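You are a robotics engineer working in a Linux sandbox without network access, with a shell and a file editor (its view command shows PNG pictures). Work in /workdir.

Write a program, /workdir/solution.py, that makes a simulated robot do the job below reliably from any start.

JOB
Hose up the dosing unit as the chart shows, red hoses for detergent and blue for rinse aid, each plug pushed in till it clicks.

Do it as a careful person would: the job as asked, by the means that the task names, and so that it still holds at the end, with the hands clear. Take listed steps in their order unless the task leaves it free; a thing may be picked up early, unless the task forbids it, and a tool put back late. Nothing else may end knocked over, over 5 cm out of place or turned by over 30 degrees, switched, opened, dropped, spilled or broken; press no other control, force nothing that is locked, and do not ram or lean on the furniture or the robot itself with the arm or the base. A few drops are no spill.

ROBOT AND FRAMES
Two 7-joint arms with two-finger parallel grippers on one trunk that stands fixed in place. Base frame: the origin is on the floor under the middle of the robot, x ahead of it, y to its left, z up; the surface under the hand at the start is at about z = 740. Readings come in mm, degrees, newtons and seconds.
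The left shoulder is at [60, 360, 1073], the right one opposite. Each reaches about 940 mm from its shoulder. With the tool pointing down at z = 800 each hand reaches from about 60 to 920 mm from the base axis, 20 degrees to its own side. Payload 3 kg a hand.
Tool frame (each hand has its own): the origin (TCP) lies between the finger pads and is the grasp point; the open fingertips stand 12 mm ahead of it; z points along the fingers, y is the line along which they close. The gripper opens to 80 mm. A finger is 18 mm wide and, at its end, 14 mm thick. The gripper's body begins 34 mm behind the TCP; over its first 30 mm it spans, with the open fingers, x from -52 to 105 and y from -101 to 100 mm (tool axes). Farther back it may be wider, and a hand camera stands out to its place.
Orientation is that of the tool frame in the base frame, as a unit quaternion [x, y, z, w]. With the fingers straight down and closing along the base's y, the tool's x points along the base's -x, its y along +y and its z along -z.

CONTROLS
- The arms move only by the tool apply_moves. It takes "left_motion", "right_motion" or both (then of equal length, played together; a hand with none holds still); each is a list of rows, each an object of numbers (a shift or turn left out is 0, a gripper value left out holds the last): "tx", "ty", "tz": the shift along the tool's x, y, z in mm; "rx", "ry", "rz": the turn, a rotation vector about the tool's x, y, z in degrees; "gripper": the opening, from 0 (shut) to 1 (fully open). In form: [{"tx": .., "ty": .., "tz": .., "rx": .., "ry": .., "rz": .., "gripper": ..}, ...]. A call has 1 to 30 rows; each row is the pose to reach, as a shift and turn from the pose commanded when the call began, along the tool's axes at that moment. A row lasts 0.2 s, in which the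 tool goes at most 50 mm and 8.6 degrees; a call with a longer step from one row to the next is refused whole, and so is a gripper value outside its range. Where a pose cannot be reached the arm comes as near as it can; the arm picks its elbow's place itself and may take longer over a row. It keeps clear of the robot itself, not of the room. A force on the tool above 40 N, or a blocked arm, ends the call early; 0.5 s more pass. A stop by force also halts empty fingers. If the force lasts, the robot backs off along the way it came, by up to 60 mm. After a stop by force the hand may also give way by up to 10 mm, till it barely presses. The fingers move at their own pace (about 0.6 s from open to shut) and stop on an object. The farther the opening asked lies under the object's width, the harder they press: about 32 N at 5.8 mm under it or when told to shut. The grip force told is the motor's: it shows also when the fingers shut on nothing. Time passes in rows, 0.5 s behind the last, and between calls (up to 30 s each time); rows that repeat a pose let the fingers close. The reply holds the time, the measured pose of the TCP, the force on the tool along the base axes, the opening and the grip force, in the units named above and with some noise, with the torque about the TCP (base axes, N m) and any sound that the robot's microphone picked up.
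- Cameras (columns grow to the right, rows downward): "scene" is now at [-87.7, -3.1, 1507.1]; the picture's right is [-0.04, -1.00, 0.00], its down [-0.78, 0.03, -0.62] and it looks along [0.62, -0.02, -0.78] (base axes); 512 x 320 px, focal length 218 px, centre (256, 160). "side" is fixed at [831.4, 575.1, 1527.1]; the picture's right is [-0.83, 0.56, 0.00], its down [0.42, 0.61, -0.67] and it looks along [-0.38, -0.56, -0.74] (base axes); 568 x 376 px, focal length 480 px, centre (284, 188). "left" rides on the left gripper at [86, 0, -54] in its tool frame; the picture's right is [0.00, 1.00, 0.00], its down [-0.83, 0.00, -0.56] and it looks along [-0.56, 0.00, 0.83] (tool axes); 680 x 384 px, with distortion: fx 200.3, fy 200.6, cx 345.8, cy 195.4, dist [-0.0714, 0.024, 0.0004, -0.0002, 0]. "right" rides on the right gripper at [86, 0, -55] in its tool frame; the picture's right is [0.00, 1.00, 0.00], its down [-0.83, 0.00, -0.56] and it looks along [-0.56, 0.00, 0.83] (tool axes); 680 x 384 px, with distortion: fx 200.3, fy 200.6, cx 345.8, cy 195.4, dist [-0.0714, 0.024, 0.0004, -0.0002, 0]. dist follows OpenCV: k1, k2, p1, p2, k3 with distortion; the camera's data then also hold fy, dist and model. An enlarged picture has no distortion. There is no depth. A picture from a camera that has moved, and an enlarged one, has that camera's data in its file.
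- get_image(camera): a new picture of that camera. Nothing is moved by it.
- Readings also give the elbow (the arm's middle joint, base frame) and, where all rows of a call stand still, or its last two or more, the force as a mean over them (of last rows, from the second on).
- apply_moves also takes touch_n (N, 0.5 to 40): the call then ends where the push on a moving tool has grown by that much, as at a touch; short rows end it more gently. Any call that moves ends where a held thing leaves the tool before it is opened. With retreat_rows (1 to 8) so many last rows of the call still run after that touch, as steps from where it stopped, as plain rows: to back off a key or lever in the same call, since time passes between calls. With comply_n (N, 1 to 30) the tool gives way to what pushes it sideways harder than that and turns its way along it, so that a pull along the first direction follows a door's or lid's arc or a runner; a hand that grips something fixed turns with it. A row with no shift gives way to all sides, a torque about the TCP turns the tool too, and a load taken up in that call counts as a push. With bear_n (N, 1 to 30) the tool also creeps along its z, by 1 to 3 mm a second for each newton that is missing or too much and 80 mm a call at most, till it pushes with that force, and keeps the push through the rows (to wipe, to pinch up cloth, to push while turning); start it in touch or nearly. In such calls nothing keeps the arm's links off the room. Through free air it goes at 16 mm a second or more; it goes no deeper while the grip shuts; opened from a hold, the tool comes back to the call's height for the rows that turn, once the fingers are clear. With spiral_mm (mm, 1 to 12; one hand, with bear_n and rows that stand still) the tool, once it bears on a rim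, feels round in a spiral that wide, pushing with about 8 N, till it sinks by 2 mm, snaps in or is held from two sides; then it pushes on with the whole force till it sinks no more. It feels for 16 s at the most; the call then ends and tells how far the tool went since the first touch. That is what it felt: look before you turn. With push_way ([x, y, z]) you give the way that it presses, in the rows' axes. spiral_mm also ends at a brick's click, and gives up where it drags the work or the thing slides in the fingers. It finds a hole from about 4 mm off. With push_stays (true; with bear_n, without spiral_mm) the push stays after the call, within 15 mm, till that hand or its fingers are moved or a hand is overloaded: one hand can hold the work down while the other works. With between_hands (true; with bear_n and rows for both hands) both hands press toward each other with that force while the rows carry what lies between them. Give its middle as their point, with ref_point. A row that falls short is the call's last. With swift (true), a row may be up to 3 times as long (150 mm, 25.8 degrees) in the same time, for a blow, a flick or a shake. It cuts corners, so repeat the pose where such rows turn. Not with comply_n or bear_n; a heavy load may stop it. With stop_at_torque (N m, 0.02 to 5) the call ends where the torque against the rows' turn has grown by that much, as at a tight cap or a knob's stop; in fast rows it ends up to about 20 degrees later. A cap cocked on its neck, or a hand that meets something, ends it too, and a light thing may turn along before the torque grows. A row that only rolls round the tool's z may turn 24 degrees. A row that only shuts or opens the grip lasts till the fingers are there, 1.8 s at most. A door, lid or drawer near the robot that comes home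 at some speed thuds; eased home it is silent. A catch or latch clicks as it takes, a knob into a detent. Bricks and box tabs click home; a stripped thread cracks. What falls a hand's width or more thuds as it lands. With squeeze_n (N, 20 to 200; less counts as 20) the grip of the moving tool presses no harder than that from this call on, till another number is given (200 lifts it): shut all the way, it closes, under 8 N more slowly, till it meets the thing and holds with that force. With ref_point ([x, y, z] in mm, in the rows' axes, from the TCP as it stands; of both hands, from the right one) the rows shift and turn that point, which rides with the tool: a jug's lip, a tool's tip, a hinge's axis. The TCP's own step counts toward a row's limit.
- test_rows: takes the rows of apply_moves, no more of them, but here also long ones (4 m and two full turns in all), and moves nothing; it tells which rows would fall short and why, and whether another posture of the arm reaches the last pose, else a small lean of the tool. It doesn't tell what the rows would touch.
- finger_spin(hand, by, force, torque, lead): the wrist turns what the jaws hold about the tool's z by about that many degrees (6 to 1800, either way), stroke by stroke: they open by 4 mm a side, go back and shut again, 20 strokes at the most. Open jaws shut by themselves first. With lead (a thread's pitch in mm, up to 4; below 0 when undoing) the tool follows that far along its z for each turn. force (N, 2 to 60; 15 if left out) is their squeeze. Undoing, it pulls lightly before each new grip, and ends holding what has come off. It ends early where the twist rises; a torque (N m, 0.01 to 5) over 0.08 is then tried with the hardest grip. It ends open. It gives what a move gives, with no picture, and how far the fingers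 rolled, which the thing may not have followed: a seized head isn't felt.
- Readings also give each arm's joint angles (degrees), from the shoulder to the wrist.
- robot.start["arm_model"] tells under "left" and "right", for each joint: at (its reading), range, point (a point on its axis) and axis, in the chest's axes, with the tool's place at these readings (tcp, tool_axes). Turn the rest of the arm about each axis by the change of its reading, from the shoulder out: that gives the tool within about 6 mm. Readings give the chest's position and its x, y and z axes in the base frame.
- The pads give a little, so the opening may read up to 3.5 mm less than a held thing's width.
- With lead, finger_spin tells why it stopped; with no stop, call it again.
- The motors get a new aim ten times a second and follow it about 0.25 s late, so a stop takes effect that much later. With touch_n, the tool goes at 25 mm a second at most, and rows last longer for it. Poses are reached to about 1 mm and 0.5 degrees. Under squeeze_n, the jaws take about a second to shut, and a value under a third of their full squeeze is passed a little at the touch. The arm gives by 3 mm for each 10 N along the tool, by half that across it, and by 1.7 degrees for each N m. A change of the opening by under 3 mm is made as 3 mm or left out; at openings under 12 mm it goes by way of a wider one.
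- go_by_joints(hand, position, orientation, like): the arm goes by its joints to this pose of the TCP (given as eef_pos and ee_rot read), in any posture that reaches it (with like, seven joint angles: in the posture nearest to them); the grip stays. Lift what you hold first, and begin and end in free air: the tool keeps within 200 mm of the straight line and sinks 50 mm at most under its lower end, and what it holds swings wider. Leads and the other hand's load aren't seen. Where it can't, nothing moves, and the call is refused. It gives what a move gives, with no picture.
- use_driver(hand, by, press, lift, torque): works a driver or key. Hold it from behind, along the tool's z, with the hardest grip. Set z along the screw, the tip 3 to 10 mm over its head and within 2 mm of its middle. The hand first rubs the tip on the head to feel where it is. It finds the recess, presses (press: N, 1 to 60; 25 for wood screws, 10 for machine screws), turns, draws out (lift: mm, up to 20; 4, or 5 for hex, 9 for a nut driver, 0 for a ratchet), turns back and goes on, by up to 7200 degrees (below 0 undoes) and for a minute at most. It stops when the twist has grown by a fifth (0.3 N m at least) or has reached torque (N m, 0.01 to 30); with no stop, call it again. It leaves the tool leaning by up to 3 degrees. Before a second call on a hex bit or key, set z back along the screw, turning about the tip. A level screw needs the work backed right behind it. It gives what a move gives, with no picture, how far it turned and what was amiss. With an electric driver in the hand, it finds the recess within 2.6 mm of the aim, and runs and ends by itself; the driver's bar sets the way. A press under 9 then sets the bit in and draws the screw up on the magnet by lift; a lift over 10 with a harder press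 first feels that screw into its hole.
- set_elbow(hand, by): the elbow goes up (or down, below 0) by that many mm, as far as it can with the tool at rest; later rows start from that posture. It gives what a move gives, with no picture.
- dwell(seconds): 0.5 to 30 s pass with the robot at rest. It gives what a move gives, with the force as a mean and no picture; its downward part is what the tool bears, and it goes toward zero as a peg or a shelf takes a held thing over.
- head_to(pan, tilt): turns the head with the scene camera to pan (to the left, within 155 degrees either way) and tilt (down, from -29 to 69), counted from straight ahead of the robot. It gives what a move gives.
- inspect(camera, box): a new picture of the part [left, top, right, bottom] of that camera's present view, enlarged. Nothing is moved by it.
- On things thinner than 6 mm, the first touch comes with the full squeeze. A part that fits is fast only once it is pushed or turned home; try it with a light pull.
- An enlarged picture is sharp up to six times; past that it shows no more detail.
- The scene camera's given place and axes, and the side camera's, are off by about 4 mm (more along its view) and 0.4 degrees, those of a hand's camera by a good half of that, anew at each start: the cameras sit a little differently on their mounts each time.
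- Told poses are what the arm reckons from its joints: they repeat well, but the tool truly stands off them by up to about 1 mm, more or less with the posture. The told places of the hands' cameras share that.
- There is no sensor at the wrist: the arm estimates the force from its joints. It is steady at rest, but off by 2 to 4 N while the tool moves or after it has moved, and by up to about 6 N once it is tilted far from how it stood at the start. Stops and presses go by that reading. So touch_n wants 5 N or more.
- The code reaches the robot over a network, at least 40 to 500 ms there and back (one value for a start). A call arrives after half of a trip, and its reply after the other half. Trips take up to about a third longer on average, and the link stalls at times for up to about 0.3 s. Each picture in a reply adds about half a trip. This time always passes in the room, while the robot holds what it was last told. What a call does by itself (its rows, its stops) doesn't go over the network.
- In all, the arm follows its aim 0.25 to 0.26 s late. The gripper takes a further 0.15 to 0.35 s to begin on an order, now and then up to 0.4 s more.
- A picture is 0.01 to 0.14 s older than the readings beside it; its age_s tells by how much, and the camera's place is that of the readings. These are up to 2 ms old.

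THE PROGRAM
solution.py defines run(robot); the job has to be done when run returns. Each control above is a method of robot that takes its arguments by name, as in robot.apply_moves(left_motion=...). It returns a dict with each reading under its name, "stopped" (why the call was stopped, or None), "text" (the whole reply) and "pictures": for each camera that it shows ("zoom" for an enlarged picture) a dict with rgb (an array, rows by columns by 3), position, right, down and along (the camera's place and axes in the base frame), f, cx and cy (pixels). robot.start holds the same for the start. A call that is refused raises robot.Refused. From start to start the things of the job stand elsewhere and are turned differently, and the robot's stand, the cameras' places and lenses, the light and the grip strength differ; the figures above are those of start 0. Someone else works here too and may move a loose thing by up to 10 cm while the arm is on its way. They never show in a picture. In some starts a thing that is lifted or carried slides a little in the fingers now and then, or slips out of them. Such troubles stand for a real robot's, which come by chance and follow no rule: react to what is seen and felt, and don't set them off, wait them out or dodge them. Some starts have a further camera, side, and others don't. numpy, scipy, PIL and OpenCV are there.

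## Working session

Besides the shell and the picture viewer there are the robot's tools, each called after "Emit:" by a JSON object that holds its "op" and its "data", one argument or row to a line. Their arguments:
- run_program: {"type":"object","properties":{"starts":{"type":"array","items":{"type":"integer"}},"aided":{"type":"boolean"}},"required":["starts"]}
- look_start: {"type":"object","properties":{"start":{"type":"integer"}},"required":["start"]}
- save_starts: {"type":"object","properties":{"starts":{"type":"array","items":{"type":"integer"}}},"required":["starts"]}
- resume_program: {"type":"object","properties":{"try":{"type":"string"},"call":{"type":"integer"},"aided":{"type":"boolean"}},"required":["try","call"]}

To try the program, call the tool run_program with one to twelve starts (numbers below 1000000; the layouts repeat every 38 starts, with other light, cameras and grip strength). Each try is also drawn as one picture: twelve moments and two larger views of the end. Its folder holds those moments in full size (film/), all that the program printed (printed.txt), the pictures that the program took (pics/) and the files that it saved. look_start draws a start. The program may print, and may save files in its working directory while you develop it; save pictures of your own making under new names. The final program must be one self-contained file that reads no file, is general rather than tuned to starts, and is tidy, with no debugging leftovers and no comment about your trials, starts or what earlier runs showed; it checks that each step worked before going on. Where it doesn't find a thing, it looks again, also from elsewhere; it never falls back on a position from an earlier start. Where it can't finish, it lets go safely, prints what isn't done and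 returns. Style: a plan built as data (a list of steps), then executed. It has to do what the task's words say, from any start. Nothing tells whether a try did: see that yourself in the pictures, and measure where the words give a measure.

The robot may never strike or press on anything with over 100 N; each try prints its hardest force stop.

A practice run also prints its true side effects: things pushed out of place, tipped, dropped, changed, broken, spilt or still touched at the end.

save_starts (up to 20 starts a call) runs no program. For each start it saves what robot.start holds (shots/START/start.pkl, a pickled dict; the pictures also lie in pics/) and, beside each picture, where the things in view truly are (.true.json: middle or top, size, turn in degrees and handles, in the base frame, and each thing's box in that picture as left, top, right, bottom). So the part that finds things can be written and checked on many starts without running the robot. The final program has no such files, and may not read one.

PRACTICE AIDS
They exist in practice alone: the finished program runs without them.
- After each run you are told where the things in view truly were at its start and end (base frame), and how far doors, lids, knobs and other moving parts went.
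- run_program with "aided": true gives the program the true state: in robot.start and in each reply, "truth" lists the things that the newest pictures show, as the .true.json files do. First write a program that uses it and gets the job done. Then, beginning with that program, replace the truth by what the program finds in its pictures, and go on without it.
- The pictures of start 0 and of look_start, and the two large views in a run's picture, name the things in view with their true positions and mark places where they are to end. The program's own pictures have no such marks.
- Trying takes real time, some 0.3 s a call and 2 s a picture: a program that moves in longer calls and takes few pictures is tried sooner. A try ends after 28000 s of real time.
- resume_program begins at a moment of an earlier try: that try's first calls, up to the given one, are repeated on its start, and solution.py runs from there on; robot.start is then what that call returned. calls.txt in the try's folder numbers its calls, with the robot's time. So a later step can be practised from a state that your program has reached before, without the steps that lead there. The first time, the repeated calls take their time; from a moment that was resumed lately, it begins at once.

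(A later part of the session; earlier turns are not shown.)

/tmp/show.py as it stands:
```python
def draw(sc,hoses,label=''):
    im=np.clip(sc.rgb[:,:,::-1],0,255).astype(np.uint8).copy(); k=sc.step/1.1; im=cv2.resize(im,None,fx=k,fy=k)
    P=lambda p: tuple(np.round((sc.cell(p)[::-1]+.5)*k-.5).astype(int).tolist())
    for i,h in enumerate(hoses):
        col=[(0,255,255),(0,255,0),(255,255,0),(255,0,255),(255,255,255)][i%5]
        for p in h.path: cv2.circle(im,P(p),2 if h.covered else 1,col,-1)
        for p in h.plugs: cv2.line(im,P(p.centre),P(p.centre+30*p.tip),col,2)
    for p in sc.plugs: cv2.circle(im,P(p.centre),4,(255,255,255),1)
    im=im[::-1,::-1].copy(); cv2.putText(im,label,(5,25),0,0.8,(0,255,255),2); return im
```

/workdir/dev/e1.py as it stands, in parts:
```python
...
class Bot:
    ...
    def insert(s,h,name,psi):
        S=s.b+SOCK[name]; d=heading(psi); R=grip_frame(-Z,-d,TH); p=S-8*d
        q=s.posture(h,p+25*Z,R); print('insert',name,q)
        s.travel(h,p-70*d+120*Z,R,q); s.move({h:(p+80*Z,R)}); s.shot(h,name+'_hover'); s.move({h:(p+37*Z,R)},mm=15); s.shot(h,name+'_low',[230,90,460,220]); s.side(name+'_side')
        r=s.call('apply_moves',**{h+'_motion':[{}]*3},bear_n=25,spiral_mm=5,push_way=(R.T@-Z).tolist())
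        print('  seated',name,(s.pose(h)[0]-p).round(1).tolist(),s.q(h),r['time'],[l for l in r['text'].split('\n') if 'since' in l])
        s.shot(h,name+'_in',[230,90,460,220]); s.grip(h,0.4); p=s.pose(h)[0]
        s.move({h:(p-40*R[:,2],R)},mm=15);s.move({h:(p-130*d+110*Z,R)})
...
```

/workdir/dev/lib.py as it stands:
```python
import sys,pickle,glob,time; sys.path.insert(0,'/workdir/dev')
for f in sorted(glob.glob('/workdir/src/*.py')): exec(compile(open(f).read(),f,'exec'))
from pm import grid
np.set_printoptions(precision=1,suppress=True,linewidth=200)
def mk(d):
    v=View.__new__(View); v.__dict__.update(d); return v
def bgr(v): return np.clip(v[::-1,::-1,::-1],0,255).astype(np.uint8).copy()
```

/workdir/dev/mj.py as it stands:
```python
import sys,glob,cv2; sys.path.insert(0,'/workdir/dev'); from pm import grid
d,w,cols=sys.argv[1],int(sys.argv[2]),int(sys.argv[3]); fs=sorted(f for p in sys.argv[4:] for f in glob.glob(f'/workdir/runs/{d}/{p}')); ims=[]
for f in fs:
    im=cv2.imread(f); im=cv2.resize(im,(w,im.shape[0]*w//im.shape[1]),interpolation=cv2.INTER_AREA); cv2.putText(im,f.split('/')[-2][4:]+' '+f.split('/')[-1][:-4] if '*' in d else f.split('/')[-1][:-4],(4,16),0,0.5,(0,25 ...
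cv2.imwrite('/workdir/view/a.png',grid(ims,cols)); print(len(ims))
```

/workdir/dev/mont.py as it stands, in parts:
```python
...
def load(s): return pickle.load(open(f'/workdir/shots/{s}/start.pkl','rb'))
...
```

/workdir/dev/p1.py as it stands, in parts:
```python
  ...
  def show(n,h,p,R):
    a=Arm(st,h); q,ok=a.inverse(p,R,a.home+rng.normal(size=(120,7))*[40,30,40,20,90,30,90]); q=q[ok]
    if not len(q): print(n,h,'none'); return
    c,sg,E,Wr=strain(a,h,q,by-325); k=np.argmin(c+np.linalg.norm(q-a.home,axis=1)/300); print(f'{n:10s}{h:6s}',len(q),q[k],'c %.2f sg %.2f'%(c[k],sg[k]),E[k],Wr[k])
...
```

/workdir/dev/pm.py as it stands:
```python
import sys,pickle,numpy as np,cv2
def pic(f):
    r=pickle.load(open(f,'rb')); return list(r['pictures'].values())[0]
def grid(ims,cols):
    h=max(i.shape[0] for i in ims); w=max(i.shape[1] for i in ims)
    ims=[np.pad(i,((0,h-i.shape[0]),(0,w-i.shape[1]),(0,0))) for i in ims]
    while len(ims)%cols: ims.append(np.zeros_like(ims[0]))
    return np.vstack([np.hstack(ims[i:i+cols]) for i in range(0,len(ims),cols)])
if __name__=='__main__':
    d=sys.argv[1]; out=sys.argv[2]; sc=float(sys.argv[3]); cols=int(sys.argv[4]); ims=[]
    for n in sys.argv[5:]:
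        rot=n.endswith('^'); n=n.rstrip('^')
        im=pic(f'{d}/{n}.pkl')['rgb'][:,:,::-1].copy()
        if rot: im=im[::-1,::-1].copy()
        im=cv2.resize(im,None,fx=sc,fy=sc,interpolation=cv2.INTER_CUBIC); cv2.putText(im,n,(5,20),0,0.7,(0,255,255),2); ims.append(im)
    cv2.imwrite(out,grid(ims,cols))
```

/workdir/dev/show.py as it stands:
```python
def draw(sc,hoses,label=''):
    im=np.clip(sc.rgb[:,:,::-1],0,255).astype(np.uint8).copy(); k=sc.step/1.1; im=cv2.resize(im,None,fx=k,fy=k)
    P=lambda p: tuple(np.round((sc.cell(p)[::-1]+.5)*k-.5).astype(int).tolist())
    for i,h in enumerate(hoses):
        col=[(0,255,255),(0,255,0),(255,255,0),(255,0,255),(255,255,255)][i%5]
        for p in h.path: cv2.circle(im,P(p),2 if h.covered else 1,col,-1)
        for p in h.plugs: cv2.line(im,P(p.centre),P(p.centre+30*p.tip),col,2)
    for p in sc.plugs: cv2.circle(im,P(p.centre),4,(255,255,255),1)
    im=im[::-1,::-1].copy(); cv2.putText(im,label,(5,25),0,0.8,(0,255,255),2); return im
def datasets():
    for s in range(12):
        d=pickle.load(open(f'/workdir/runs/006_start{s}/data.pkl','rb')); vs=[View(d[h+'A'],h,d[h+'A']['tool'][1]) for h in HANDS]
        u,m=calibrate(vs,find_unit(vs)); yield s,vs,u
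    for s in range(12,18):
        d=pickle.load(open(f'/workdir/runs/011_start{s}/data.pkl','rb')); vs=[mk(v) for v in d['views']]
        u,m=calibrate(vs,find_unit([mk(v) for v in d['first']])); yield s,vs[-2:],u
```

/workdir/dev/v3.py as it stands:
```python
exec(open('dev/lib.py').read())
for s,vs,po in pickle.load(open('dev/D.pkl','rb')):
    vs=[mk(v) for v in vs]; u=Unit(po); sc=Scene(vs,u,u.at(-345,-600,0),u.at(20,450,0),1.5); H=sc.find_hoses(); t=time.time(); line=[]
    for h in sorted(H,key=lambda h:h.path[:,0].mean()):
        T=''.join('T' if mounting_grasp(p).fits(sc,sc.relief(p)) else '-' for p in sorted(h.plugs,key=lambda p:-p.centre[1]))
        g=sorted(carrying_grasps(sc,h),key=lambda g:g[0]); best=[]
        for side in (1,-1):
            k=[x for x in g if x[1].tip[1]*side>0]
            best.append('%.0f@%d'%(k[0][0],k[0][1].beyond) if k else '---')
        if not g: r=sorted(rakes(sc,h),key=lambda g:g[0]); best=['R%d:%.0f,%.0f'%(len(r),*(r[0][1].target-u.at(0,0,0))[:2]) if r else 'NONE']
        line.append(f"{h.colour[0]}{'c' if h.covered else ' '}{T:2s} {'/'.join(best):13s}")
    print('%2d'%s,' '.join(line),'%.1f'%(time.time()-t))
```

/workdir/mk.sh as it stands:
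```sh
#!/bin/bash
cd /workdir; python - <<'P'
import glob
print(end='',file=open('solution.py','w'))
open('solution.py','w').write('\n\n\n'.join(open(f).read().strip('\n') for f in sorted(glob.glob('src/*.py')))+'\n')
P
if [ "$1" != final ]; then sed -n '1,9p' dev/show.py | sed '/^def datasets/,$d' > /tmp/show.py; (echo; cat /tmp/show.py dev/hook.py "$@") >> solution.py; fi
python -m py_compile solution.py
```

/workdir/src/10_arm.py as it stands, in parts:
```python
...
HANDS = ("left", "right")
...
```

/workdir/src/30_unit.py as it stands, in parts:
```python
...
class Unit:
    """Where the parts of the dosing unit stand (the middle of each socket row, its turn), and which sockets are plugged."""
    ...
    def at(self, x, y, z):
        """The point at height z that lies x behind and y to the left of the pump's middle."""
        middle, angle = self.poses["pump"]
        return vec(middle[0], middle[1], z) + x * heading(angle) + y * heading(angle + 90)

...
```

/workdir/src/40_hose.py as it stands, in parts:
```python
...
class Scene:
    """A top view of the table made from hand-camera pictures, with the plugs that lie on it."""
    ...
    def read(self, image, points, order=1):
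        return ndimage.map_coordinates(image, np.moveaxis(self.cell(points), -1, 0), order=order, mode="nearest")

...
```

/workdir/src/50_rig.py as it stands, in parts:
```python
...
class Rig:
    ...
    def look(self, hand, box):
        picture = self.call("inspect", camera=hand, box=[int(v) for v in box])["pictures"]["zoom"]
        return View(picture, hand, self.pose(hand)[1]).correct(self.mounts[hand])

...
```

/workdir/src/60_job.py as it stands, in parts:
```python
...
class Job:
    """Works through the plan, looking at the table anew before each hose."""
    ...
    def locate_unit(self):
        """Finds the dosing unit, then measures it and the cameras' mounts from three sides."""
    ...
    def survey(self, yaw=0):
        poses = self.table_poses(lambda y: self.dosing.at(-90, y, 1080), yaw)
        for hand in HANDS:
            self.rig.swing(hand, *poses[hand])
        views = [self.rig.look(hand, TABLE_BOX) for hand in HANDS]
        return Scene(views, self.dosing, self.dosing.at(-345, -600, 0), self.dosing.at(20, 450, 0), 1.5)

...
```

```bash
cd /workdir && python dev/mj.py '013_start12' 400 4 'd0[2-9]*.jpg'; sed -n '/^plug_in left detergent CAN/,/^recover/p' runs/013_start12/log.txt | head -12 | cut -c1-400; cat > dev/x2.py <<'E'
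def run(robot):
    job=Job(robot); job.locate_unit(); sc=job.survey(); out=[]
    for h in HANDS:
        for box in ([134,60,346,180],[346,60,557,180]): out.append(job.rig.look(h,box))
    pickle.dump([dict(v.__dict__,rgb=np.clip(v.rgb,0,255).astype(np.uint8)) for v in out],open('tiles.pkl','wb'))
E
./mk.sh dev/x2.py
```

```text
8
plug_in left detergent CAN -35
  #102 157s go_by l [389.9 315.3 980.2] q[ 32 -34 -40 163  13  49 -86] g16.2 F[ 0  0 -1]  
  #103 159s go_by l [421.  306.8 981.9] q[  39  -32  -53  163   46   44 -103] g16.2 F[-1  0 -1]  
  #104 160s go_by l [452.7 297.7 983.7] q[  44  -31  -50  164   77   30 -131] g16.2 F[ 0  0 -1]  
  #105 163s go_by l [485.1 288.2 984.7] q[  67  -27  -53  151  120   -2 -148] g16.2 F[ 0  0 -2]  
  #106 164s apply l [542.4 249.9 934.8] q[  73    0  -58  144  124   17 -138] g16.2 F[ 0  0 -2]  
  #108 166s apply l [541.9 249.4 903.4] q[  75    9  -61  144  127   25 -137] g16.2 F[ 0  0 -2]  
  #109 184s apply l [546.6 246.9 899. ] q[  73   11  -59  144  127   27 -137] g16.4 F[0 1 6] ['bear_n']  the left tool went since the first touch: [4.4, -2.7, -1.7]
recover
plug_in left detergent CAN -35
  #157 262s go_by l [389.7 315.4 982.1] q[ 33 -33 -39 161   8  52 -86] g16.2 F[ 0  0 -1]  
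  #158 264s go_by l [421.3 306.7 982.9] q[  34  -31  -45  164   45   42 -110] g16.2 F[-1  0 -1]  
```

View /workdir/view/a.png

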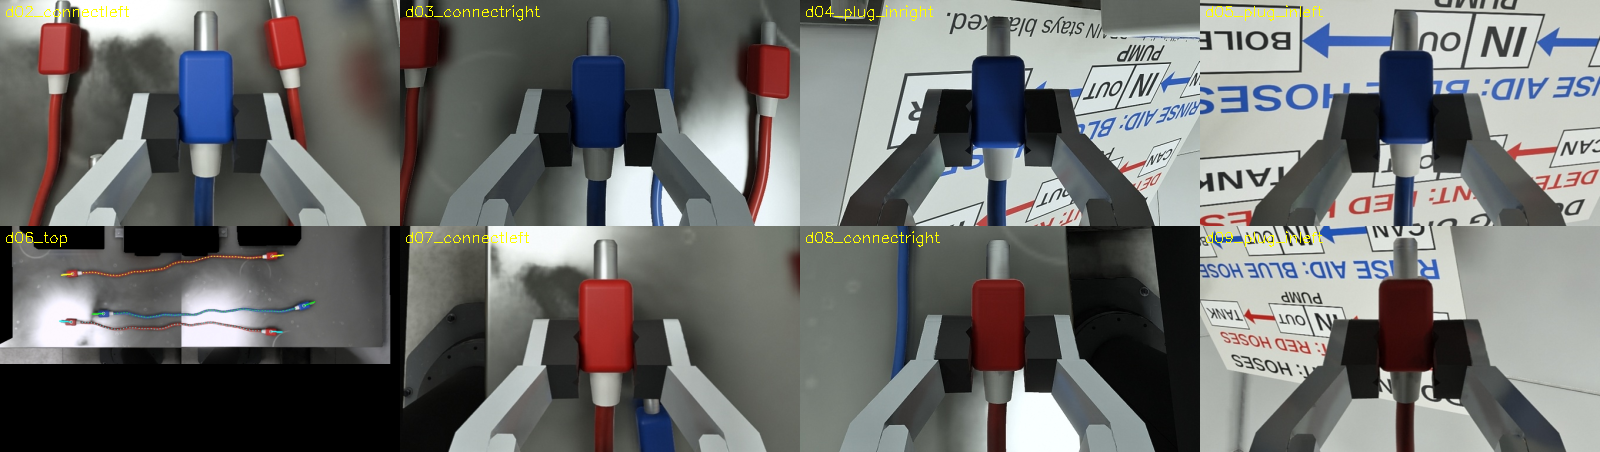

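Emit:
{"op": "run_program", "data": {
  "starts": [18,19,20,21,22,23,24,25,26,27]
}}

```text
start 18: the program ran to its end; ended at 24 s after 26 calls; force stops 0; side effects: none; picture: runs/014_start18/film.png
truly, at the start (base frame, mm): red hose middle [350.0, 126.0, 744.0]; red hose plug middle [351.0, 389.0, 748.0], turned -73.0 degrees; red hose plug middle [360.0, -138.0, 748.0], turned -81.0 degrees; blue hose middle [312.0, -47.0, 744.0]; blue hose plug middle [321.0, 216.0, 748.0], turned -79.0 degrees; blue hose plug middle [303.0, -311.0, 748.0], turned -87.0 degrees; red hose middle [459.0, -47.0, 744.0]; red hose plug middle [477.0, 216.0, 748.0], turned -66.0 degrees; red hose plug middle [441.0, -310.0, 748.0], turned -83.0 degrees; blue hose middle [405.0, 69.0, 744.0]; blue hose plug middle [421.0, 332.0, 748.0], turned -66.0 degrees; blue hose plug middle [389.0, -194.0, 748.0], turned -81.0 degrees; hose chart middle [745.0, -82.0, 903.0], turned -100.0 degrees; blanking plug middle [558.0, -235.0, 798.0], turned 90.0 degrees; cross divider middle [585.0, 567.0, 771.0], turned -90.0 degrees; cross divider middle [535.0, 567.0, 771.0], turned -90.0 degrees
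truly, at the end (base frame, mm): red hose middle [350.0, 126.0, 744.0]; red hose plug middle [351.0, 389.0, 748.0], turned -73.0 degrees; red hose plug middle [360.0, -138.0, 748.0], turned -81.0 degrees; blue hose middle [312.0, -47.0, 744.0]; blue hose plug middle [321.0, 216.0, 748.0], turned -79.0 degrees; blue hose plug middle [303.0, -311.0, 748.0], turned -87.0 degrees; red hose middle [459.0, -47.0, 744.0]; red hose plug middle [477.0, 216.0, 748.0], turned -66.0 degrees; red hose plug middle [441.0, -310.0, 748.0], turned -83.0 degrees; blue hose middle [405.0, 69.0, 744.0]; blue hose plug middle [421.0, 332.0, 748.0], turned -66.0 degrees; blue hose plug middle [389.0, -194.0, 748.0], turned -81.0 degrees; blanking plug middle [558.0, -235.0, 798.0], turned 90.0 degrees; hose chart middle [745.0, -82.0, 903.0], turned -100.0 degrees; stacking post middle [378.0, 480.0, 785.0], turned 90.0 degrees

start 19: the program ran to its end; ended at 31 s after 26 calls; force stops 0; side effects: none; picture: runs/014_start19/film.png
truly, at the start (base frame, mm): red hose middle [281.0, 117.0, 744.0]; red hose plug middle [278.0, 380.0, 748.0], turned -61.0 degrees; red hose plug middle [283.0, -147.0, 748.0], turned -79.0 degrees; blue hose middle [371.0, -44.0, 744.0]; blue hose plug middle [341.0, 218.0, 748.0], turned -55.0 degrees; blue hose plug middle [402.0, -305.0, 748.0], turned -72.0 degrees; red hose middle [467.0, -92.0, 744.0]; red hose plug middle [467.0, 172.0, 748.0], turned -62.0 degrees; red hose plug middle [466.0, -355.0, 748.0], turned -79.0 degrees; blue hose middle [398.0, 131.0, 744.0]; blue hose plug middle [381.0, 394.0, 748.0], turned -58.0 degrees; blue hose plug middle [416.0, -132.0, 748.0], turned -75.0 degrees; hose chart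 middle [749.0, 81.0, 903.0], turned -103.0 degrees; blanking plug middle [558.0, -235.0, 798.0], turned 90.0 degrees; stacking post middle [378.0, 480.0, 785.0], turned 90.0 degrees; cross divider middle [585.0, 567.0, 771.0], turned -90.0 degrees
truly, at the end (base frame, mm): red hose middle [281.0, 117.0, 744.0]; red hose plug middle [278.0, 380.0, 748.0], turned -61.0 degrees; red hose plug middle [283.0, -147.0, 748.0], turned -79.0 degrees; blue hose middle [371.0, -44.0, 744.0]; blue hose plug middle [341.0, 218.0, 748.0], turned -55.0 degrees; blue hose plug middle [402.0, -305.0, 748.0], turned -72.0 degrees; red hose middle [467.0, -92.0, 744.0]; red hose plug middle [467.0, 172.0, 748.0], turned -62.0 degrees; red hose plug middle [466.0, -355.0, 748.0], turned -79.0 degrees; blue hose middle [398.0, 131.0, 744.0]; blue hose plug middle [381.0, 394.0, 748.0], turned -58.0 degrees; blue hose plug middle [416.0, -132.0, 748.0], turned -75.0 degrees; blanking plug middle [558.0, -235.0, 798.0], turned 90.0 degrees; hose chart middle [749.0, 81.0, 903.0], turned -103.0 degrees; stacking post middle [378.0, 480.0, 785.0], turned 90.0 degrees

start 20: the program ran to its end; ended at 18 s after 26 calls; force stops 0; side effects: none; picture: runs/014_start20/film.png
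truly, at the start (base frame, mm): red hose middle [377.0, 76.0, 746.0]; red hose plug middle [451.0, 330.0, 748.0], turned -75.0 degrees; red hose plug middle [303.0, -177.0, 748.0], turned 57.0 degrees; blue hose middle [348.0, -87.0, 744.0]; blue hose plug middle [320.0, 173.0, 748.0], turned 45.0 degrees; blue hose plug middle [367.0, -346.0, 748.0], turned 71.0 degrees; red hose middle [470.0, -120.0, 744.0]; red hose plug middle [431.0, 142.0, 748.0], turned -59.0 degrees; red hose plug middle [511.0, -381.0, 748.0], turned -47.0 degrees; blue hose middle [429.0, 12.0, 746.0]; blue hose plug middle [380.0, 272.0, 748.0], turned 71.0 degrees; blue hose plug middle [469.0, -249.0, 748.0], turned -76.0 degrees; blanking plug middle [558.0, -235.0, 798.0], turned 90.0 degrees; stacking post middle [378.0, 480.0, 785.0], turned 90.0 degrees; hose chart middle [752.0, 18.0, 903.0], turned -90.0 degrees; cross divider middle [535.0, 567.0, 771.0], turned -90.0 degrees
truly, at the end (base frame, mm): red hose middle [377.0, 76.0, 746.0]; red hose plug middle [451.0, 330.0, 748.0], turned -75.0 degrees; red hose plug middle [303.0, -177.0, 748.0], turned 57.0 degrees; blue hose middle [348.0, -87.0, 744.0]; blue hose plug middle [320.0, 173.0, 748.0], turned 45.0 degrees; blue hose plug middle [367.0, -346.0, 748.0], turned 71.0 degrees; red hose middle [470.0, -120.0, 744.0]; red hose plug middle [431.0, 142.0, 748.0], turned -59.0 degrees; red hose plug middle [511.0, -381.0, 748.0], turned -47.0 degrees; blue hose middle [429.0, 12.0, 746.0]; blue hose plug middle [380.0, 272.0, 748.0], turned 71.0 degrees; blue hose plug middle [469.0, -249.0, 748.0], turned -76.0 degrees; blanking plug middle [558.0, -235.0, 798.0], turned 90.0 degrees; hose chart middle [752.0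, 18.0, 903.0], turned -90.0 degrees; stacking post middle [378.0, 480.0, 785.0], turned 90.0 degrees

start 21: the program ran to its end; ended at 16 s after 26 calls; force stops 0; side effects: none; picture: runs/014_start21/film.png
truly, at the start (base frame, mm): red hose middle [303.0, 55.0, 744.0]; red hose plug middle [286.0, 318.0, 748.0], turned -58.0 degrees; red hose plug middle [321.0, -208.0, 748.0], turned -75.0 degrees; blue hose middle [358.0, -39.0, 744.0]; blue hose plug middle [315.0, 221.0, 748.0], turned -53.0 degrees; blue hose plug middle [400.0, -300.0, 748.0], turned -70.0 degrees; red hose middle [479.0, -77.0, 744.0]; red hose plug middle [470.0, 186.0, 748.0], turned -60.0 degrees; red hose plug middle [487.0, -341.0, 748.0], turned -77.0 degrees; blue hose middle [446.0, 74.0, 744.0]; blue hose plug middle [478.0, 335.0, 748.0], turned -69.0 degrees; blue hose plug middle [414.0, -188.0, 748.0], turned -86.0 degrees; hose chart middle [762.0, -4.0, 903.0], turned -94.0 degrees; blanking plug middle [558.0, -235.0, 798.0], turned 90.0 degrees; cross divider middle [585.0, 567.0, 771.0], turned -90.0 degrees; stacking post middle [378.0, 480.0, 785.0], turned 90.0 degrees
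truly, at the end (base frame, mm): red hose middle [303.0, 55.0, 744.0]; red hose plug middle [286.0, 318.0, 748.0], turned -58.0 degrees; red hose plug middle [321.0, -208.0, 748.0], turned -75.0 degrees; blue hose middle [358.0, -39.0, 744.0]; blue hose plug middle [315.0, 221.0, 748.0], turned -53.0 degrees; blue hose plug middle [400.0, -300.0, 748.0], turned -70.0 degrees; red hose middle [479.0, -77.0, 744.0]; red hose plug middle [470.0, 186.0, 748.0], turned -60.0 degrees; red hose plug middle [487.0, -341.0, 748.0], turned -77.0 degrees; blue hose middle [446.0, 74.0, 744.0]; blue hose plug middle [478.0, 335.0, 748.0], turned -69.0 degrees; blue hose plug middle [414.0, -188.0, 748.0], turned -86.0 degrees; blanking plug middle [558.0, -235.0, 798.0], turned 90.0 degrees; stacking post middle [378.0, 480.0, 785.0], turned 90.0 degrees; hose chart middle [762.0, -4.0, 903.0], turned -94.0 degrees

start 22: the program ran to its end; ended at 20 s after 26 calls; force stops 0; side effects: none; picture: runs/014_start22/film.png
truly, at the start (base frame, mm): red hose middle [323.0, 110.0, 744.0]; red hose plug middle [310.0, 373.0, 748.0], turned -59.0 degrees; red hose plug middle [336.0, -153.0, 748.0], turned -76.0 degrees; blue hose middle [477.0, 81.0, 744.0]; blue hose plug middle [471.0, 345.0, 748.0], turned -80.0 degrees; blue hose plug middle [490.0, -183.0, 748.0], turned -80.0 degrees; red hose middle [437.0, -43.0, 744.0]; red hose plug middle [438.0, 220.0, 748.0], turned -63.0 degrees; red hose plug middle [436.0, -307.0, 748.0], turned -78.0 degrees; blue hose middle [386.0, 11.0, 744.0]; blue hose plug middle [398.0, 274.0, 748.0], turned -64.0 degrees; blue hose plug middle [374.0, -252.0, 748.0], turned -82.0 degrees; blanking plug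 middle [558.0, -235.0, 798.0], turned 90.0 degrees; hose chart middle [729.0, 81.0, 903.0], turned -85.0 degrees; stacking post middle [378.0, 480.0, 785.0], turned 90.0 degrees; cross divider middle [535.0, 567.0, 771.0], turned -90.0 degrees
truly, at the end (base frame, mm): red hose middle [323.0, 110.0, 744.0]; red hose plug middle [310.0, 373.0, 748.0], turned -59.0 degrees; red hose plug middle [336.0, -153.0, 748.0], turned -76.0 degrees; blue hose middle [477.0, 81.0, 744.0]; blue hose plug middle [471.0, 345.0, 748.0], turned -80.0 degrees; blue hose plug middle [490.0, -183.0, 748.0], turned -80.0 degrees; red hose middle [437.0, -43.0, 744.0]; red hose plug middle [438.0, 220.0, 748.0], turned -63.0 degrees; red hose plug middle [436.0, -307.0, 748.0], turned -78.0 degrees; blue hose middle [386.0, 11.0, 744.0]; blue hose plug middle [398.0, 274.0, 748.0], turned -64.0 degrees; blue hose plug middle [374.0, -252.0, 748.0], turned -82.0 degrees; blanking plug middle [558.0, -235.0, 798.0], turned 90.0 degrees; hose chart middle [729.0, 81.0, 903.0], turned -85.0 degrees; stacking post middle [378.0, 480.0, 785.0], turned 90.0 degrees

start 23: the program ran to its end; ended at 21 s after 26 calls; force stops 0; side effects: none; picture: runs/014_start23/film.png
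truly, at the start (base frame, mm): red hose middle [294.0, 135.0, 744.0]; red hose plug middle [295.0, 399.0, 748.0], turned -62.0 degrees; red hose plug middle [294.0, -128.0, 748.0], turned -79.0 degrees; blue hose middle [447.0, -124.0, 744.0]; blue hose plug middle [483.0, 137.0, 748.0], turned 34.0 degrees; blue hose plug middle [407.0, -383.0, 748.0], turned 33.0 degrees; red hose middle [416.0, -35.0, 746.0]; red hose plug middle [413.0, 228.0, 748.0], turned -90.0 degrees; red hose plug middle [457.0, -294.0, 749.0], turned 114.0 degrees; blue hose middle [446.0, 145.0, 744.0]; blue hose plug middle [491.0, 402.0, 748.0], turned 45.0 degrees; blue hose plug middle [377.0, -106.0, 748.0], turned -93.0 degrees; blanking plug middle [558.0, -235.0, 798.0], turned 90.0 degrees; hose chart middle [743.0, -58.0, 903.0], turned -105.0 degrees; stacking post middle [378.0, 480.0, 785.0], turned 90.0 degrees
truly, at the end (base frame, mm): red hose middle [294.0, 135.0, 744.0]; red hose plug middle [295.0, 399.0, 748.0], turned -62.0 degrees; red hose plug middle [294.0, -128.0, 748.0], turned -79.0 degrees; blue hose middle [447.0, -124.0, 744.0]; blue hose plug middle [483.0, 137.0, 748.0], turned 34.0 degrees; blue hose plug middle [407.0, -383.0, 748.0], turned 33.0 degrees; red hose middle [416.0, -35.0, 746.0]; red hose plug middle [413.0, 228.0, 748.0], turned -90.0 degrees; red hose plug middle [457.0, -294.0, 749.0], turned 114.0 degrees; blue hose middle [446.0, 145.0, 744.0]; blue hose plug middle [491.0, 402.0, 748.0], turned 45.0 degrees; blue hose plug middle [377.0, -106.0, 748.0], turned -93.0 degrees; blanking plug middle [558.0, -235.0, 798.0], turned 90.0 degrees; hose chart middle [743.0, -58.0, 903.0], turned -105.0 degrees; stacking post middle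 [378.0, 480.0, 785.0], turned 90.0 degrees

start 24: the program ran to its end; ended at 21 s after 26 calls; force stops 0; side effects: none; picture: runs/014_start24/film.png
truly, at the start (base frame, mm): red hose middle [287.0, 90.0, 744.0]; red hose plug middle [282.0, 353.0, 748.0], turned -61.0 degrees; red hose plug middle [293.0, -174.0, 748.0], turned -78.0 degrees; blue hose middle [455.0, 49.0, 744.0]; blue hose plug middle [432.0, 312.0, 748.0], turned -57.0 degrees; blue hose plug middle [477.0, -213.0, 748.0], turned -74.0 degrees; red hose middle [416.0, -121.0, 744.0]; red hose plug middle [409.0, 142.0, 748.0], turned -60.0 degrees; red hose plug middle [422.0, -385.0, 748.0], turned -78.0 degrees; blue hose middle [388.0, -16.0, 744.0]; blue hose plug middle [393.0, 248.0, 748.0], turned -63.0 degrees; blue hose plug middle [382.0, -279.0, 748.0], turned -80.0 degrees; blanking plug middle [558.0, -285.0, 798.0], turned 90.0 degrees; hose chart middle [755.0, -115.0, 903.0], turned -106.0 degrees; cross divider middle [585.0, 517.0, 771.0], turned -90.0 degrees; cross divider middle [535.0, 517.0, 771.0], turned -90.0 degrees
truly, at the end (base frame, mm): red hose middle [287.0, 90.0, 744.0]; red hose plug middle [282.0, 353.0, 748.0], turned -61.0 degrees; red hose plug middle [293.0, -174.0, 748.0], turned -78.0 degrees; blue hose middle [455.0, 49.0, 744.0]; blue hose plug middle [432.0, 312.0, 748.0], turned -57.0 degrees; blue hose plug middle [477.0, -213.0, 748.0], turned -74.0 degrees; red hose middle [416.0, -121.0, 744.0]; red hose plug middle [409.0, 142.0, 748.0], turned -60.0 degrees; red hose plug middle [422.0, -385.0, 748.0], turned -78.0 degrees; blue hose middle [388.0, -16.0, 744.0]; blue hose plug middle [393.0, 248.0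, 748.0], turned -63.0 degrees; blue hose plug middle [382.0, -279.0, 748.0], turned -80.0 degrees; blanking plug middle [558.0, -285.0, 798.0], turned 90.0 degrees; hose chart middle [755.0, -115.0, 903.0], turned -106.0 degrees; stacking post middle [378.0, 430.0, 785.0], turned 90.0 degrees

start 25: the program ran to its end; ended at 20 s after 26 calls; force stops 0; side effects: none; picture: runs/014_start25/film.png
truly, at the start (base frame, mm): red hose middle [302.0, 125.0, 744.0]; red hose plug middle [317.0, 388.0, 748.0], turned -65.0 degrees; red hose plug middle [287.0, -138.0, 748.0], turned -81.0 degrees; blue hose middle [341.0, -3.0, 744.0]; blue hose plug middle [357.0, 260.0, 748.0], turned -70.0 degrees; blue hose plug middle [324.0, -266.0, 748.0], turned -82.0 degrees; red hose middle [461.0, -58.0, 745.0]; red hose plug middle [419.0, 203.0, 749.0], turned 103.0 degrees; red hose plug middle [498.0, -320.0, 748.0], turned 61.0 degrees; blue hose middle [423.0, 84.0, 746.0]; blue hose plug middle [373.0, 339.0, 748.0], turned 51.0 degrees; blue hose plug middle [423.0, -170.0, 748.0], turned 60.0 degrees; blanking plug middle [558.0, -235.0, 798.0], turned 90.0 degrees; hose chart middle [743.0, -64.0, 903.0], turned -107.0 degrees; cross divider middle [585.0, 567.0, 771.0], turned -90.0 degrees; cross divider middle [535.0, 567.0, 771.0], turned -90.0 degrees
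truly, at the end (base frame, mm): red hose middle [302.0, 125.0, 744.0]; red hose plug middle [317.0, 388.0, 748.0], turned -65.0 degrees; red hose plug middle [287.0, -138.0, 748.0], turned -81.0 degrees; blue hose middle [341.0, -3.0, 744.0]; blue hose plug middle [357.0, 260.0, 748.0], turned -70.0 degrees; blue hose plug middle [324.0, -266.0, 748.0], turned -82.0 degrees; red hose middle [461.0, -58.0, 745.0]; red hose plug middle [419.0, 203.0, 749.0], turned 103.0 degrees; red hose plug middle [498.0, -320.0, 748.0], turned 61.0 degrees; blue hose middle [423.0, 84.0, 746.0]; blue hose plug middle [373.0, 339.0, 748.0], turned 51.0 degrees; blue hose plug middle [423.0, -170.0, 748.0], turned 60.0 degrees; blanking plug middle [558.0, -235.0, 798.0], turned 90.0 degrees; hose chart middle [743.0, -64.0, 903.0], turned -107.0 degrees; stacking post middle [378.0, 480.0, 785.0], turned 90.0 degrees

start 26: the program ran to its end; ended at 25 s after 26 calls; force stops 0; side effects: none; picture: runs/014_start26/film.png
truly, at the start (base frame, mm): red hose middle [296.0, 98.0, 744.0]; red hose plug middle [300.0, 361.0, 748.0], turned -63.0 degrees; red hose plug middle [292.0, -166.0, 748.0], turned -80.0 degrees; blue hose middle [401.0, -133.0, 744.0]; blue hose plug middle [340.0, 120.0, 748.0], turned 31.0 degrees; blue hose plug middle [451.0, -386.0, 748.0], turned 95.0 degrees; red hose middle [420.0, -35.0, 746.0]; red hose plug middle [412.0, 227.0, 748.0], turned 7.0 degrees; red hose plug middle [384.0, -294.0, 748.0], turned 52.0 degrees; blue hose middle [467.0, 57.0, 744.0]; blue hose plug middle [459.0, 321.0, 748.0], turned -80.0 degrees; blue hose plug middle [496.0, -206.0, 748.0], turned -74.0 degrees; blanking plug middle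 [558.0, -235.0, 798.0], turned 90.0 degrees; hose chart middle [787.0, -25.0, 903.0], turned -82.0 degrees; stacking post middle [378.0, 480.0, 785.0], turned 90.0 degrees; cross divider middle [585.0, 567.0, 771.0], turned -90.0 degrees
truly, at the end (base frame, mm): red hose middle [296.0, 98.0, 744.0]; red hose plug middle [300.0, 361.0, 748.0], turned -63.0 degrees; red hose plug middle [292.0, -166.0, 748.0], turned -80.0 degrees; blue hose middle [401.0, -133.0, 744.0]; blue hose plug middle [340.0, 120.0, 748.0], turned 31.0 degrees; blue hose plug middle [451.0, -386.0, 748.0], turned 95.0 degrees; red hose middle [420.0, -35.0, 746.0]; red hose plug middle [412.0, 227.0, 748.0], turned 7.0 degrees; red hose plug middle [384.0, -294.0, 748.0], turned 52.0 degrees; blue hose middle [467.0, 57.0, 744.0]; blue hose plug middle [459.0, 321.0, 748.0], turned -80.0 degrees; blue hose plug middle [496.0, -206.0, 748.0], turned -74.0 degrees; blanking plug middle [558.0, -235.0, 798.0], turned 90.0 degrees; stacking post middle [378.0, 480.0, 785.0], turned 90.0 degrees; hose chart middle [787.0, -25.0, 903.0], turned -82.0 degrees

start 27: the program ran to its end; ended at 23 s after 32 calls; force stops 0; side effects: none; picture: runs/014_start27/film.png
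truly, at the start (base frame, mm): red hose middle [412.0, 78.0, 744.0]; red hose plug middle [408.0, 342.0, 748.0], turned -62.0 degrees; red hose plug middle [416.0, -185.0, 748.0], turned -76.0 degrees; blue hose middle [491.0, -139.0, 744.0]; blue hose plug middle [451.0, 113.0, 748.0], turned 22.0 degrees; blue hose plug middle [550.0, -389.0, 748.0], turned 142.0 degrees; red hose middle [511.0, -69.0, 746.0]; red hose plug middle [550.0, 192.0, 748.0], turned -65.0 degrees; red hose plug middle [477.0, -330.0, 748.0], turned 39.0 degrees; blue hose middle [470.0, 69.0, 745.0]; blue hose plug middle [465.0, 334.0, 748.0], turned -81.0 degrees; blue hose plug middle [470.0, -195.0, 749.0], turned 92.0 degrees; blanking plug middle [658.0, -235.0, 798.0], turned 90.0 degrees; stacking post middle [478.0, 480.0, 785.0], turned 90.0 degrees; stacking post middle [478.0, 538.0, 785.0], turned 90.0 degrees; orange marker peg middle [420.0, 509.0, 767.0], turned 90.0 degrees
truly, at the end (base frame, mm): red hose middle [412.0, 78.0, 744.0]; red hose plug middle [408.0, 342.0, 748.0], turned -62.0 degrees; red hose plug middle [416.0, -185.0, 748.0], turned -76.0 degrees; blue hose middle [491.0, -139.0, 744.0]; blue hose plug middle [451.0, 113.0, 748.0], turned 22.0 degrees; blue hose plug middle [550.0, -389.0, 748.0], turned 142.0 degrees; red hose middle [511.0, -69.0, 746.0]; red hose plug middle [550.0, 192.0, 748.0], turned -65.0 degrees; red hose plug middle [477.0, -330.0, 748.0], turned 39.0 degrees; blue hose middle [470.0, 69.0, 745.0]; blue hose plug middle [465.0, 334.0, 748.0], turned -81.0 degrees; blue hose plug middle [470.0, -195.0, 749.0], turned 92.0 degrees; blanking plug middle [658.0, -235.0, 798.0], turned 90.0 degrees; stacking post middle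 [478.0, 480.0, 785.0], turned 90.0 degrees; hose chart middle [888.0, 31.0, 903.0], turned -96.0 degrees
```

```bash
cd /workdir && python - <<'E'
import pickle,cv2,sys; sys.path.insert(0,'dev'); from pm import grid
ims=[]
for f in ['013_start12/h07','013_start12/h09','013_start12/h04','013_start3/h04']:
    p=pickle.load(open(f'runs/{f}.pkl','rb'))[0]; print(p['rgb'].shape,p['f'],p['cx'],p['cy']); im=p['rgb'][:,:,::-1]; w=im.shape[1]; ims.append(im[:420,w//2-200:w//2+200])
cv2.imwrite('view/a.png',grid(ims,4))
E
```

```text
(385, 680, 3) 531.0 342.1 1.1
(385, 680, 3) 531.0 342.1 1.1
(385, 680, 3) 531.0 342.1 1.1
(385, 680, 3) 531.0 342.1 1.1
```

View /workdir/view/a.png

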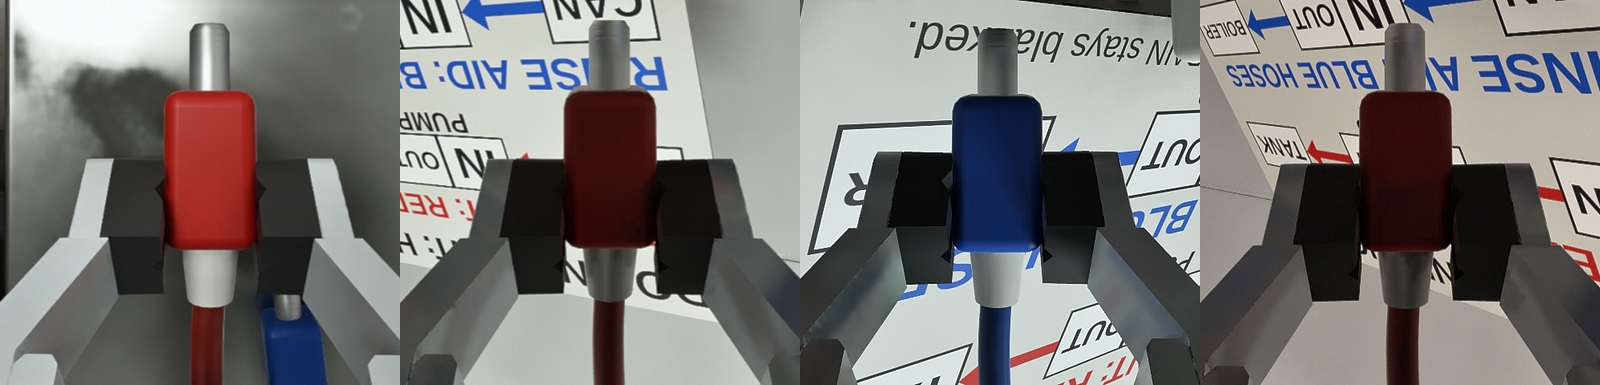

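```bash
cd /workdir && python - <<'E'
exec(open('dev/lib.py').read()); exec(open('dev/show.py').read())
D=pickle.load(open('dev/D.pkl','rb')); D=[(s,[dict(v,rgb=np.clip(v['rgb'],0,255).astype(np.uint8)) for v in vs],po) for s,vs,po in D[:18]]
for s in range(18,28):
    vs,po,_=pickle.load(open(f'runs/014_start{s}/s01.pkl','rb')); D.append((s,vs,po))
pickle.dump(D,open('dev/D.pkl','wb'))
E
sed -i 's/v.__dict__.update(d); return v/v.__dict__.update(d); v.rgb=v.rgb.astype(np.float32); return v/' dev/lib.py
python dev/mj.py '014_start*' 640 3 'd01_top.jpg'; python dev/v3.py | tail -10
```

```text
10
18 b -T 2@0/0@0       r TT 2@0/0@0       b -- 3@0/0@0       r -- ---/0@0       0.8
19 r TT 1@0/0@0       b TT 0@0/0@0       b T- 2@0/3@0       r -- ---/0@0       0.8
20 bcTT 0@0/0@0       rc-T 16@240/0@0    b T- 0@0/---       r -- ---/0@0       0.7
21 r -T 0@0/0@0       b TT 0@0/0@0       b -- ---/2@0       r -- ---/0@0       0.7
22 r TT 1@0/0@0       b TT 0@0/0@0       r -- ---/0@0       b -- R20:-77,261   0.8
23 r TT 2@0/0@0       r -- 2@0/2@0       bc-- 16@232/0@0    bc-T ---/0@0       0.7
24 r TT 6@48/0@0      b TT 0@0/0@0       r -- 2@0/0@0       b -- ---/2@0       0.7
25 r TT 2@0/0@0       b -T 2@0/0@0       bcT- 1@0/0@0       rc-- R35:-115,119  0.8
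26 r TT 1@0/0@0       bcTT 0@0/0@0       r -T 2@0/0@0       b -- ---/8@80      0.8
27 r TT 1@0/0@0       bcTT 1@0/2@0       bcTT 0@0/0@0       r -T ---/0@0       0.7
```

View /workdir/view/a.png

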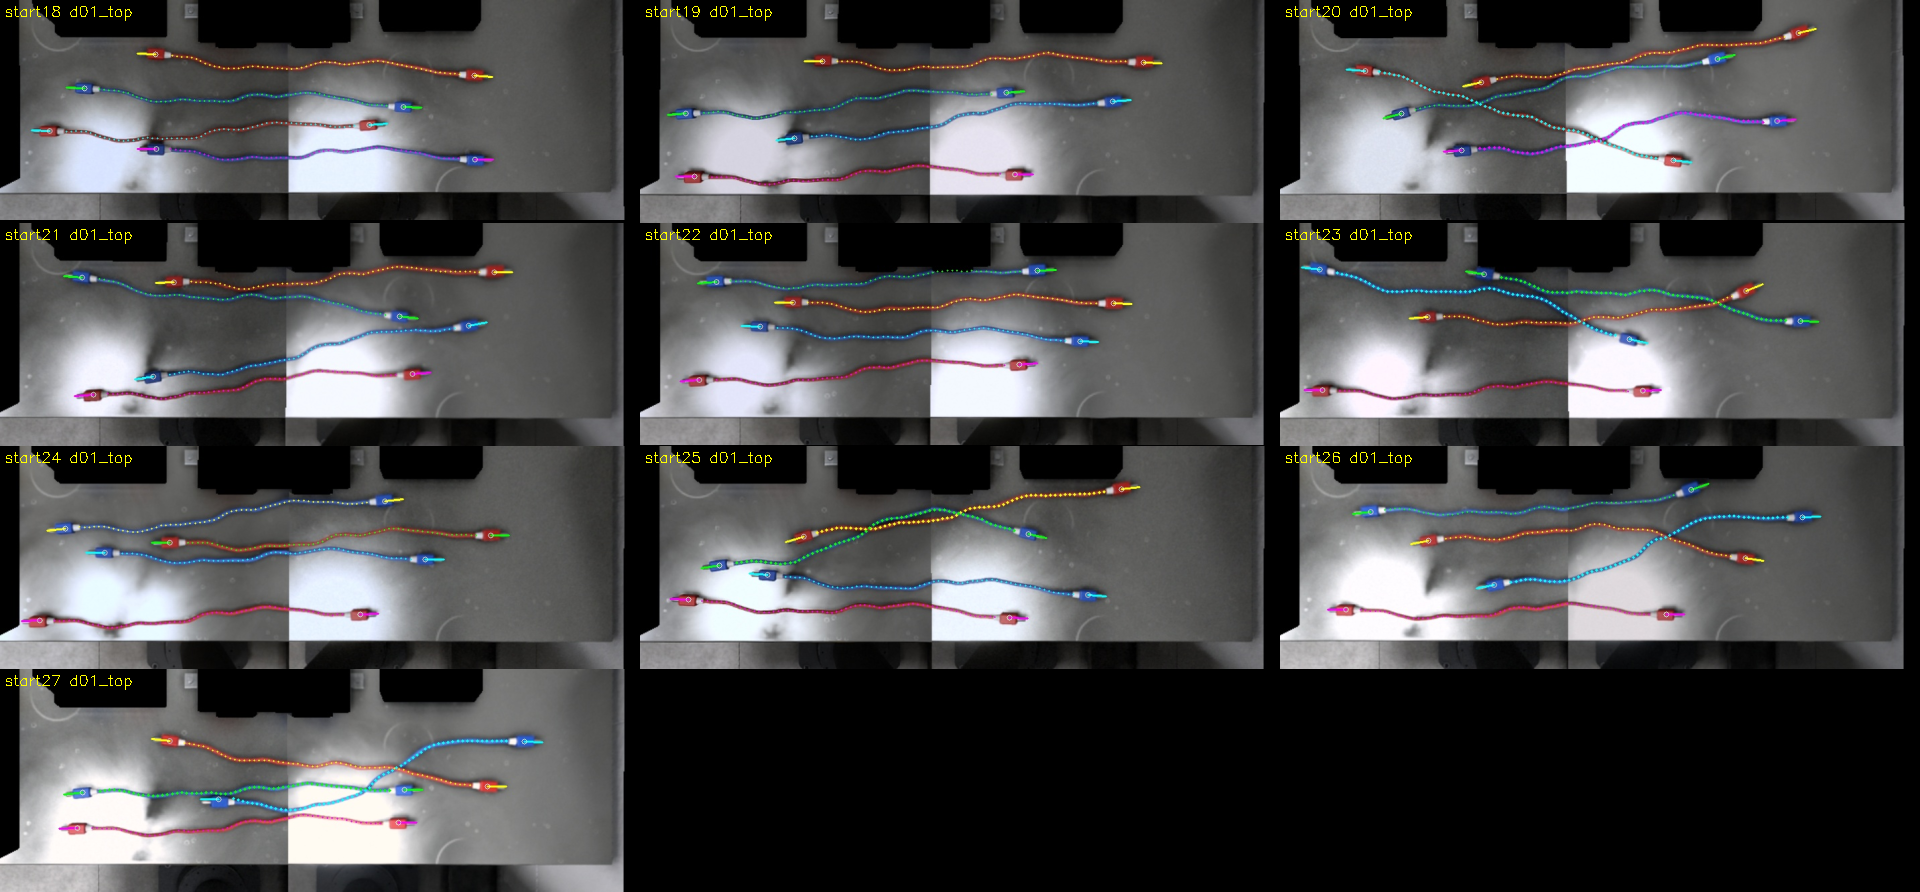

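```bash
cd /workdir && python - <<'E'
exec(open('dev/lib.py').read())
ims=[]
D={s:(vs,po) for s,vs,po in pickle.load(open('dev/D.pkl','rb'))}
for s,tiles,x,y in [(27,1,-185,-135),(27,0,-185,-135),(25,1,-115,40),(25,1,-95,-95),(0,0,-130,30),(16,0,-100,0)]:
    vs,po=D[s]; u=Unit(po)
    if tiles: vs=pickle.load(open(f'runs/014_start{s}/tiles.pkl','rb'))
    vs=[mk(v) for v in vs]; sc=Scene(vs,u,u.at(x-35,y-110,0),u.at(x+35,y+110,0),0.25); ims.append(bgr(sc.rgb))
cv2.imwrite('view/a.png',grid(ims,2))
E
```

```text
(no output)
```

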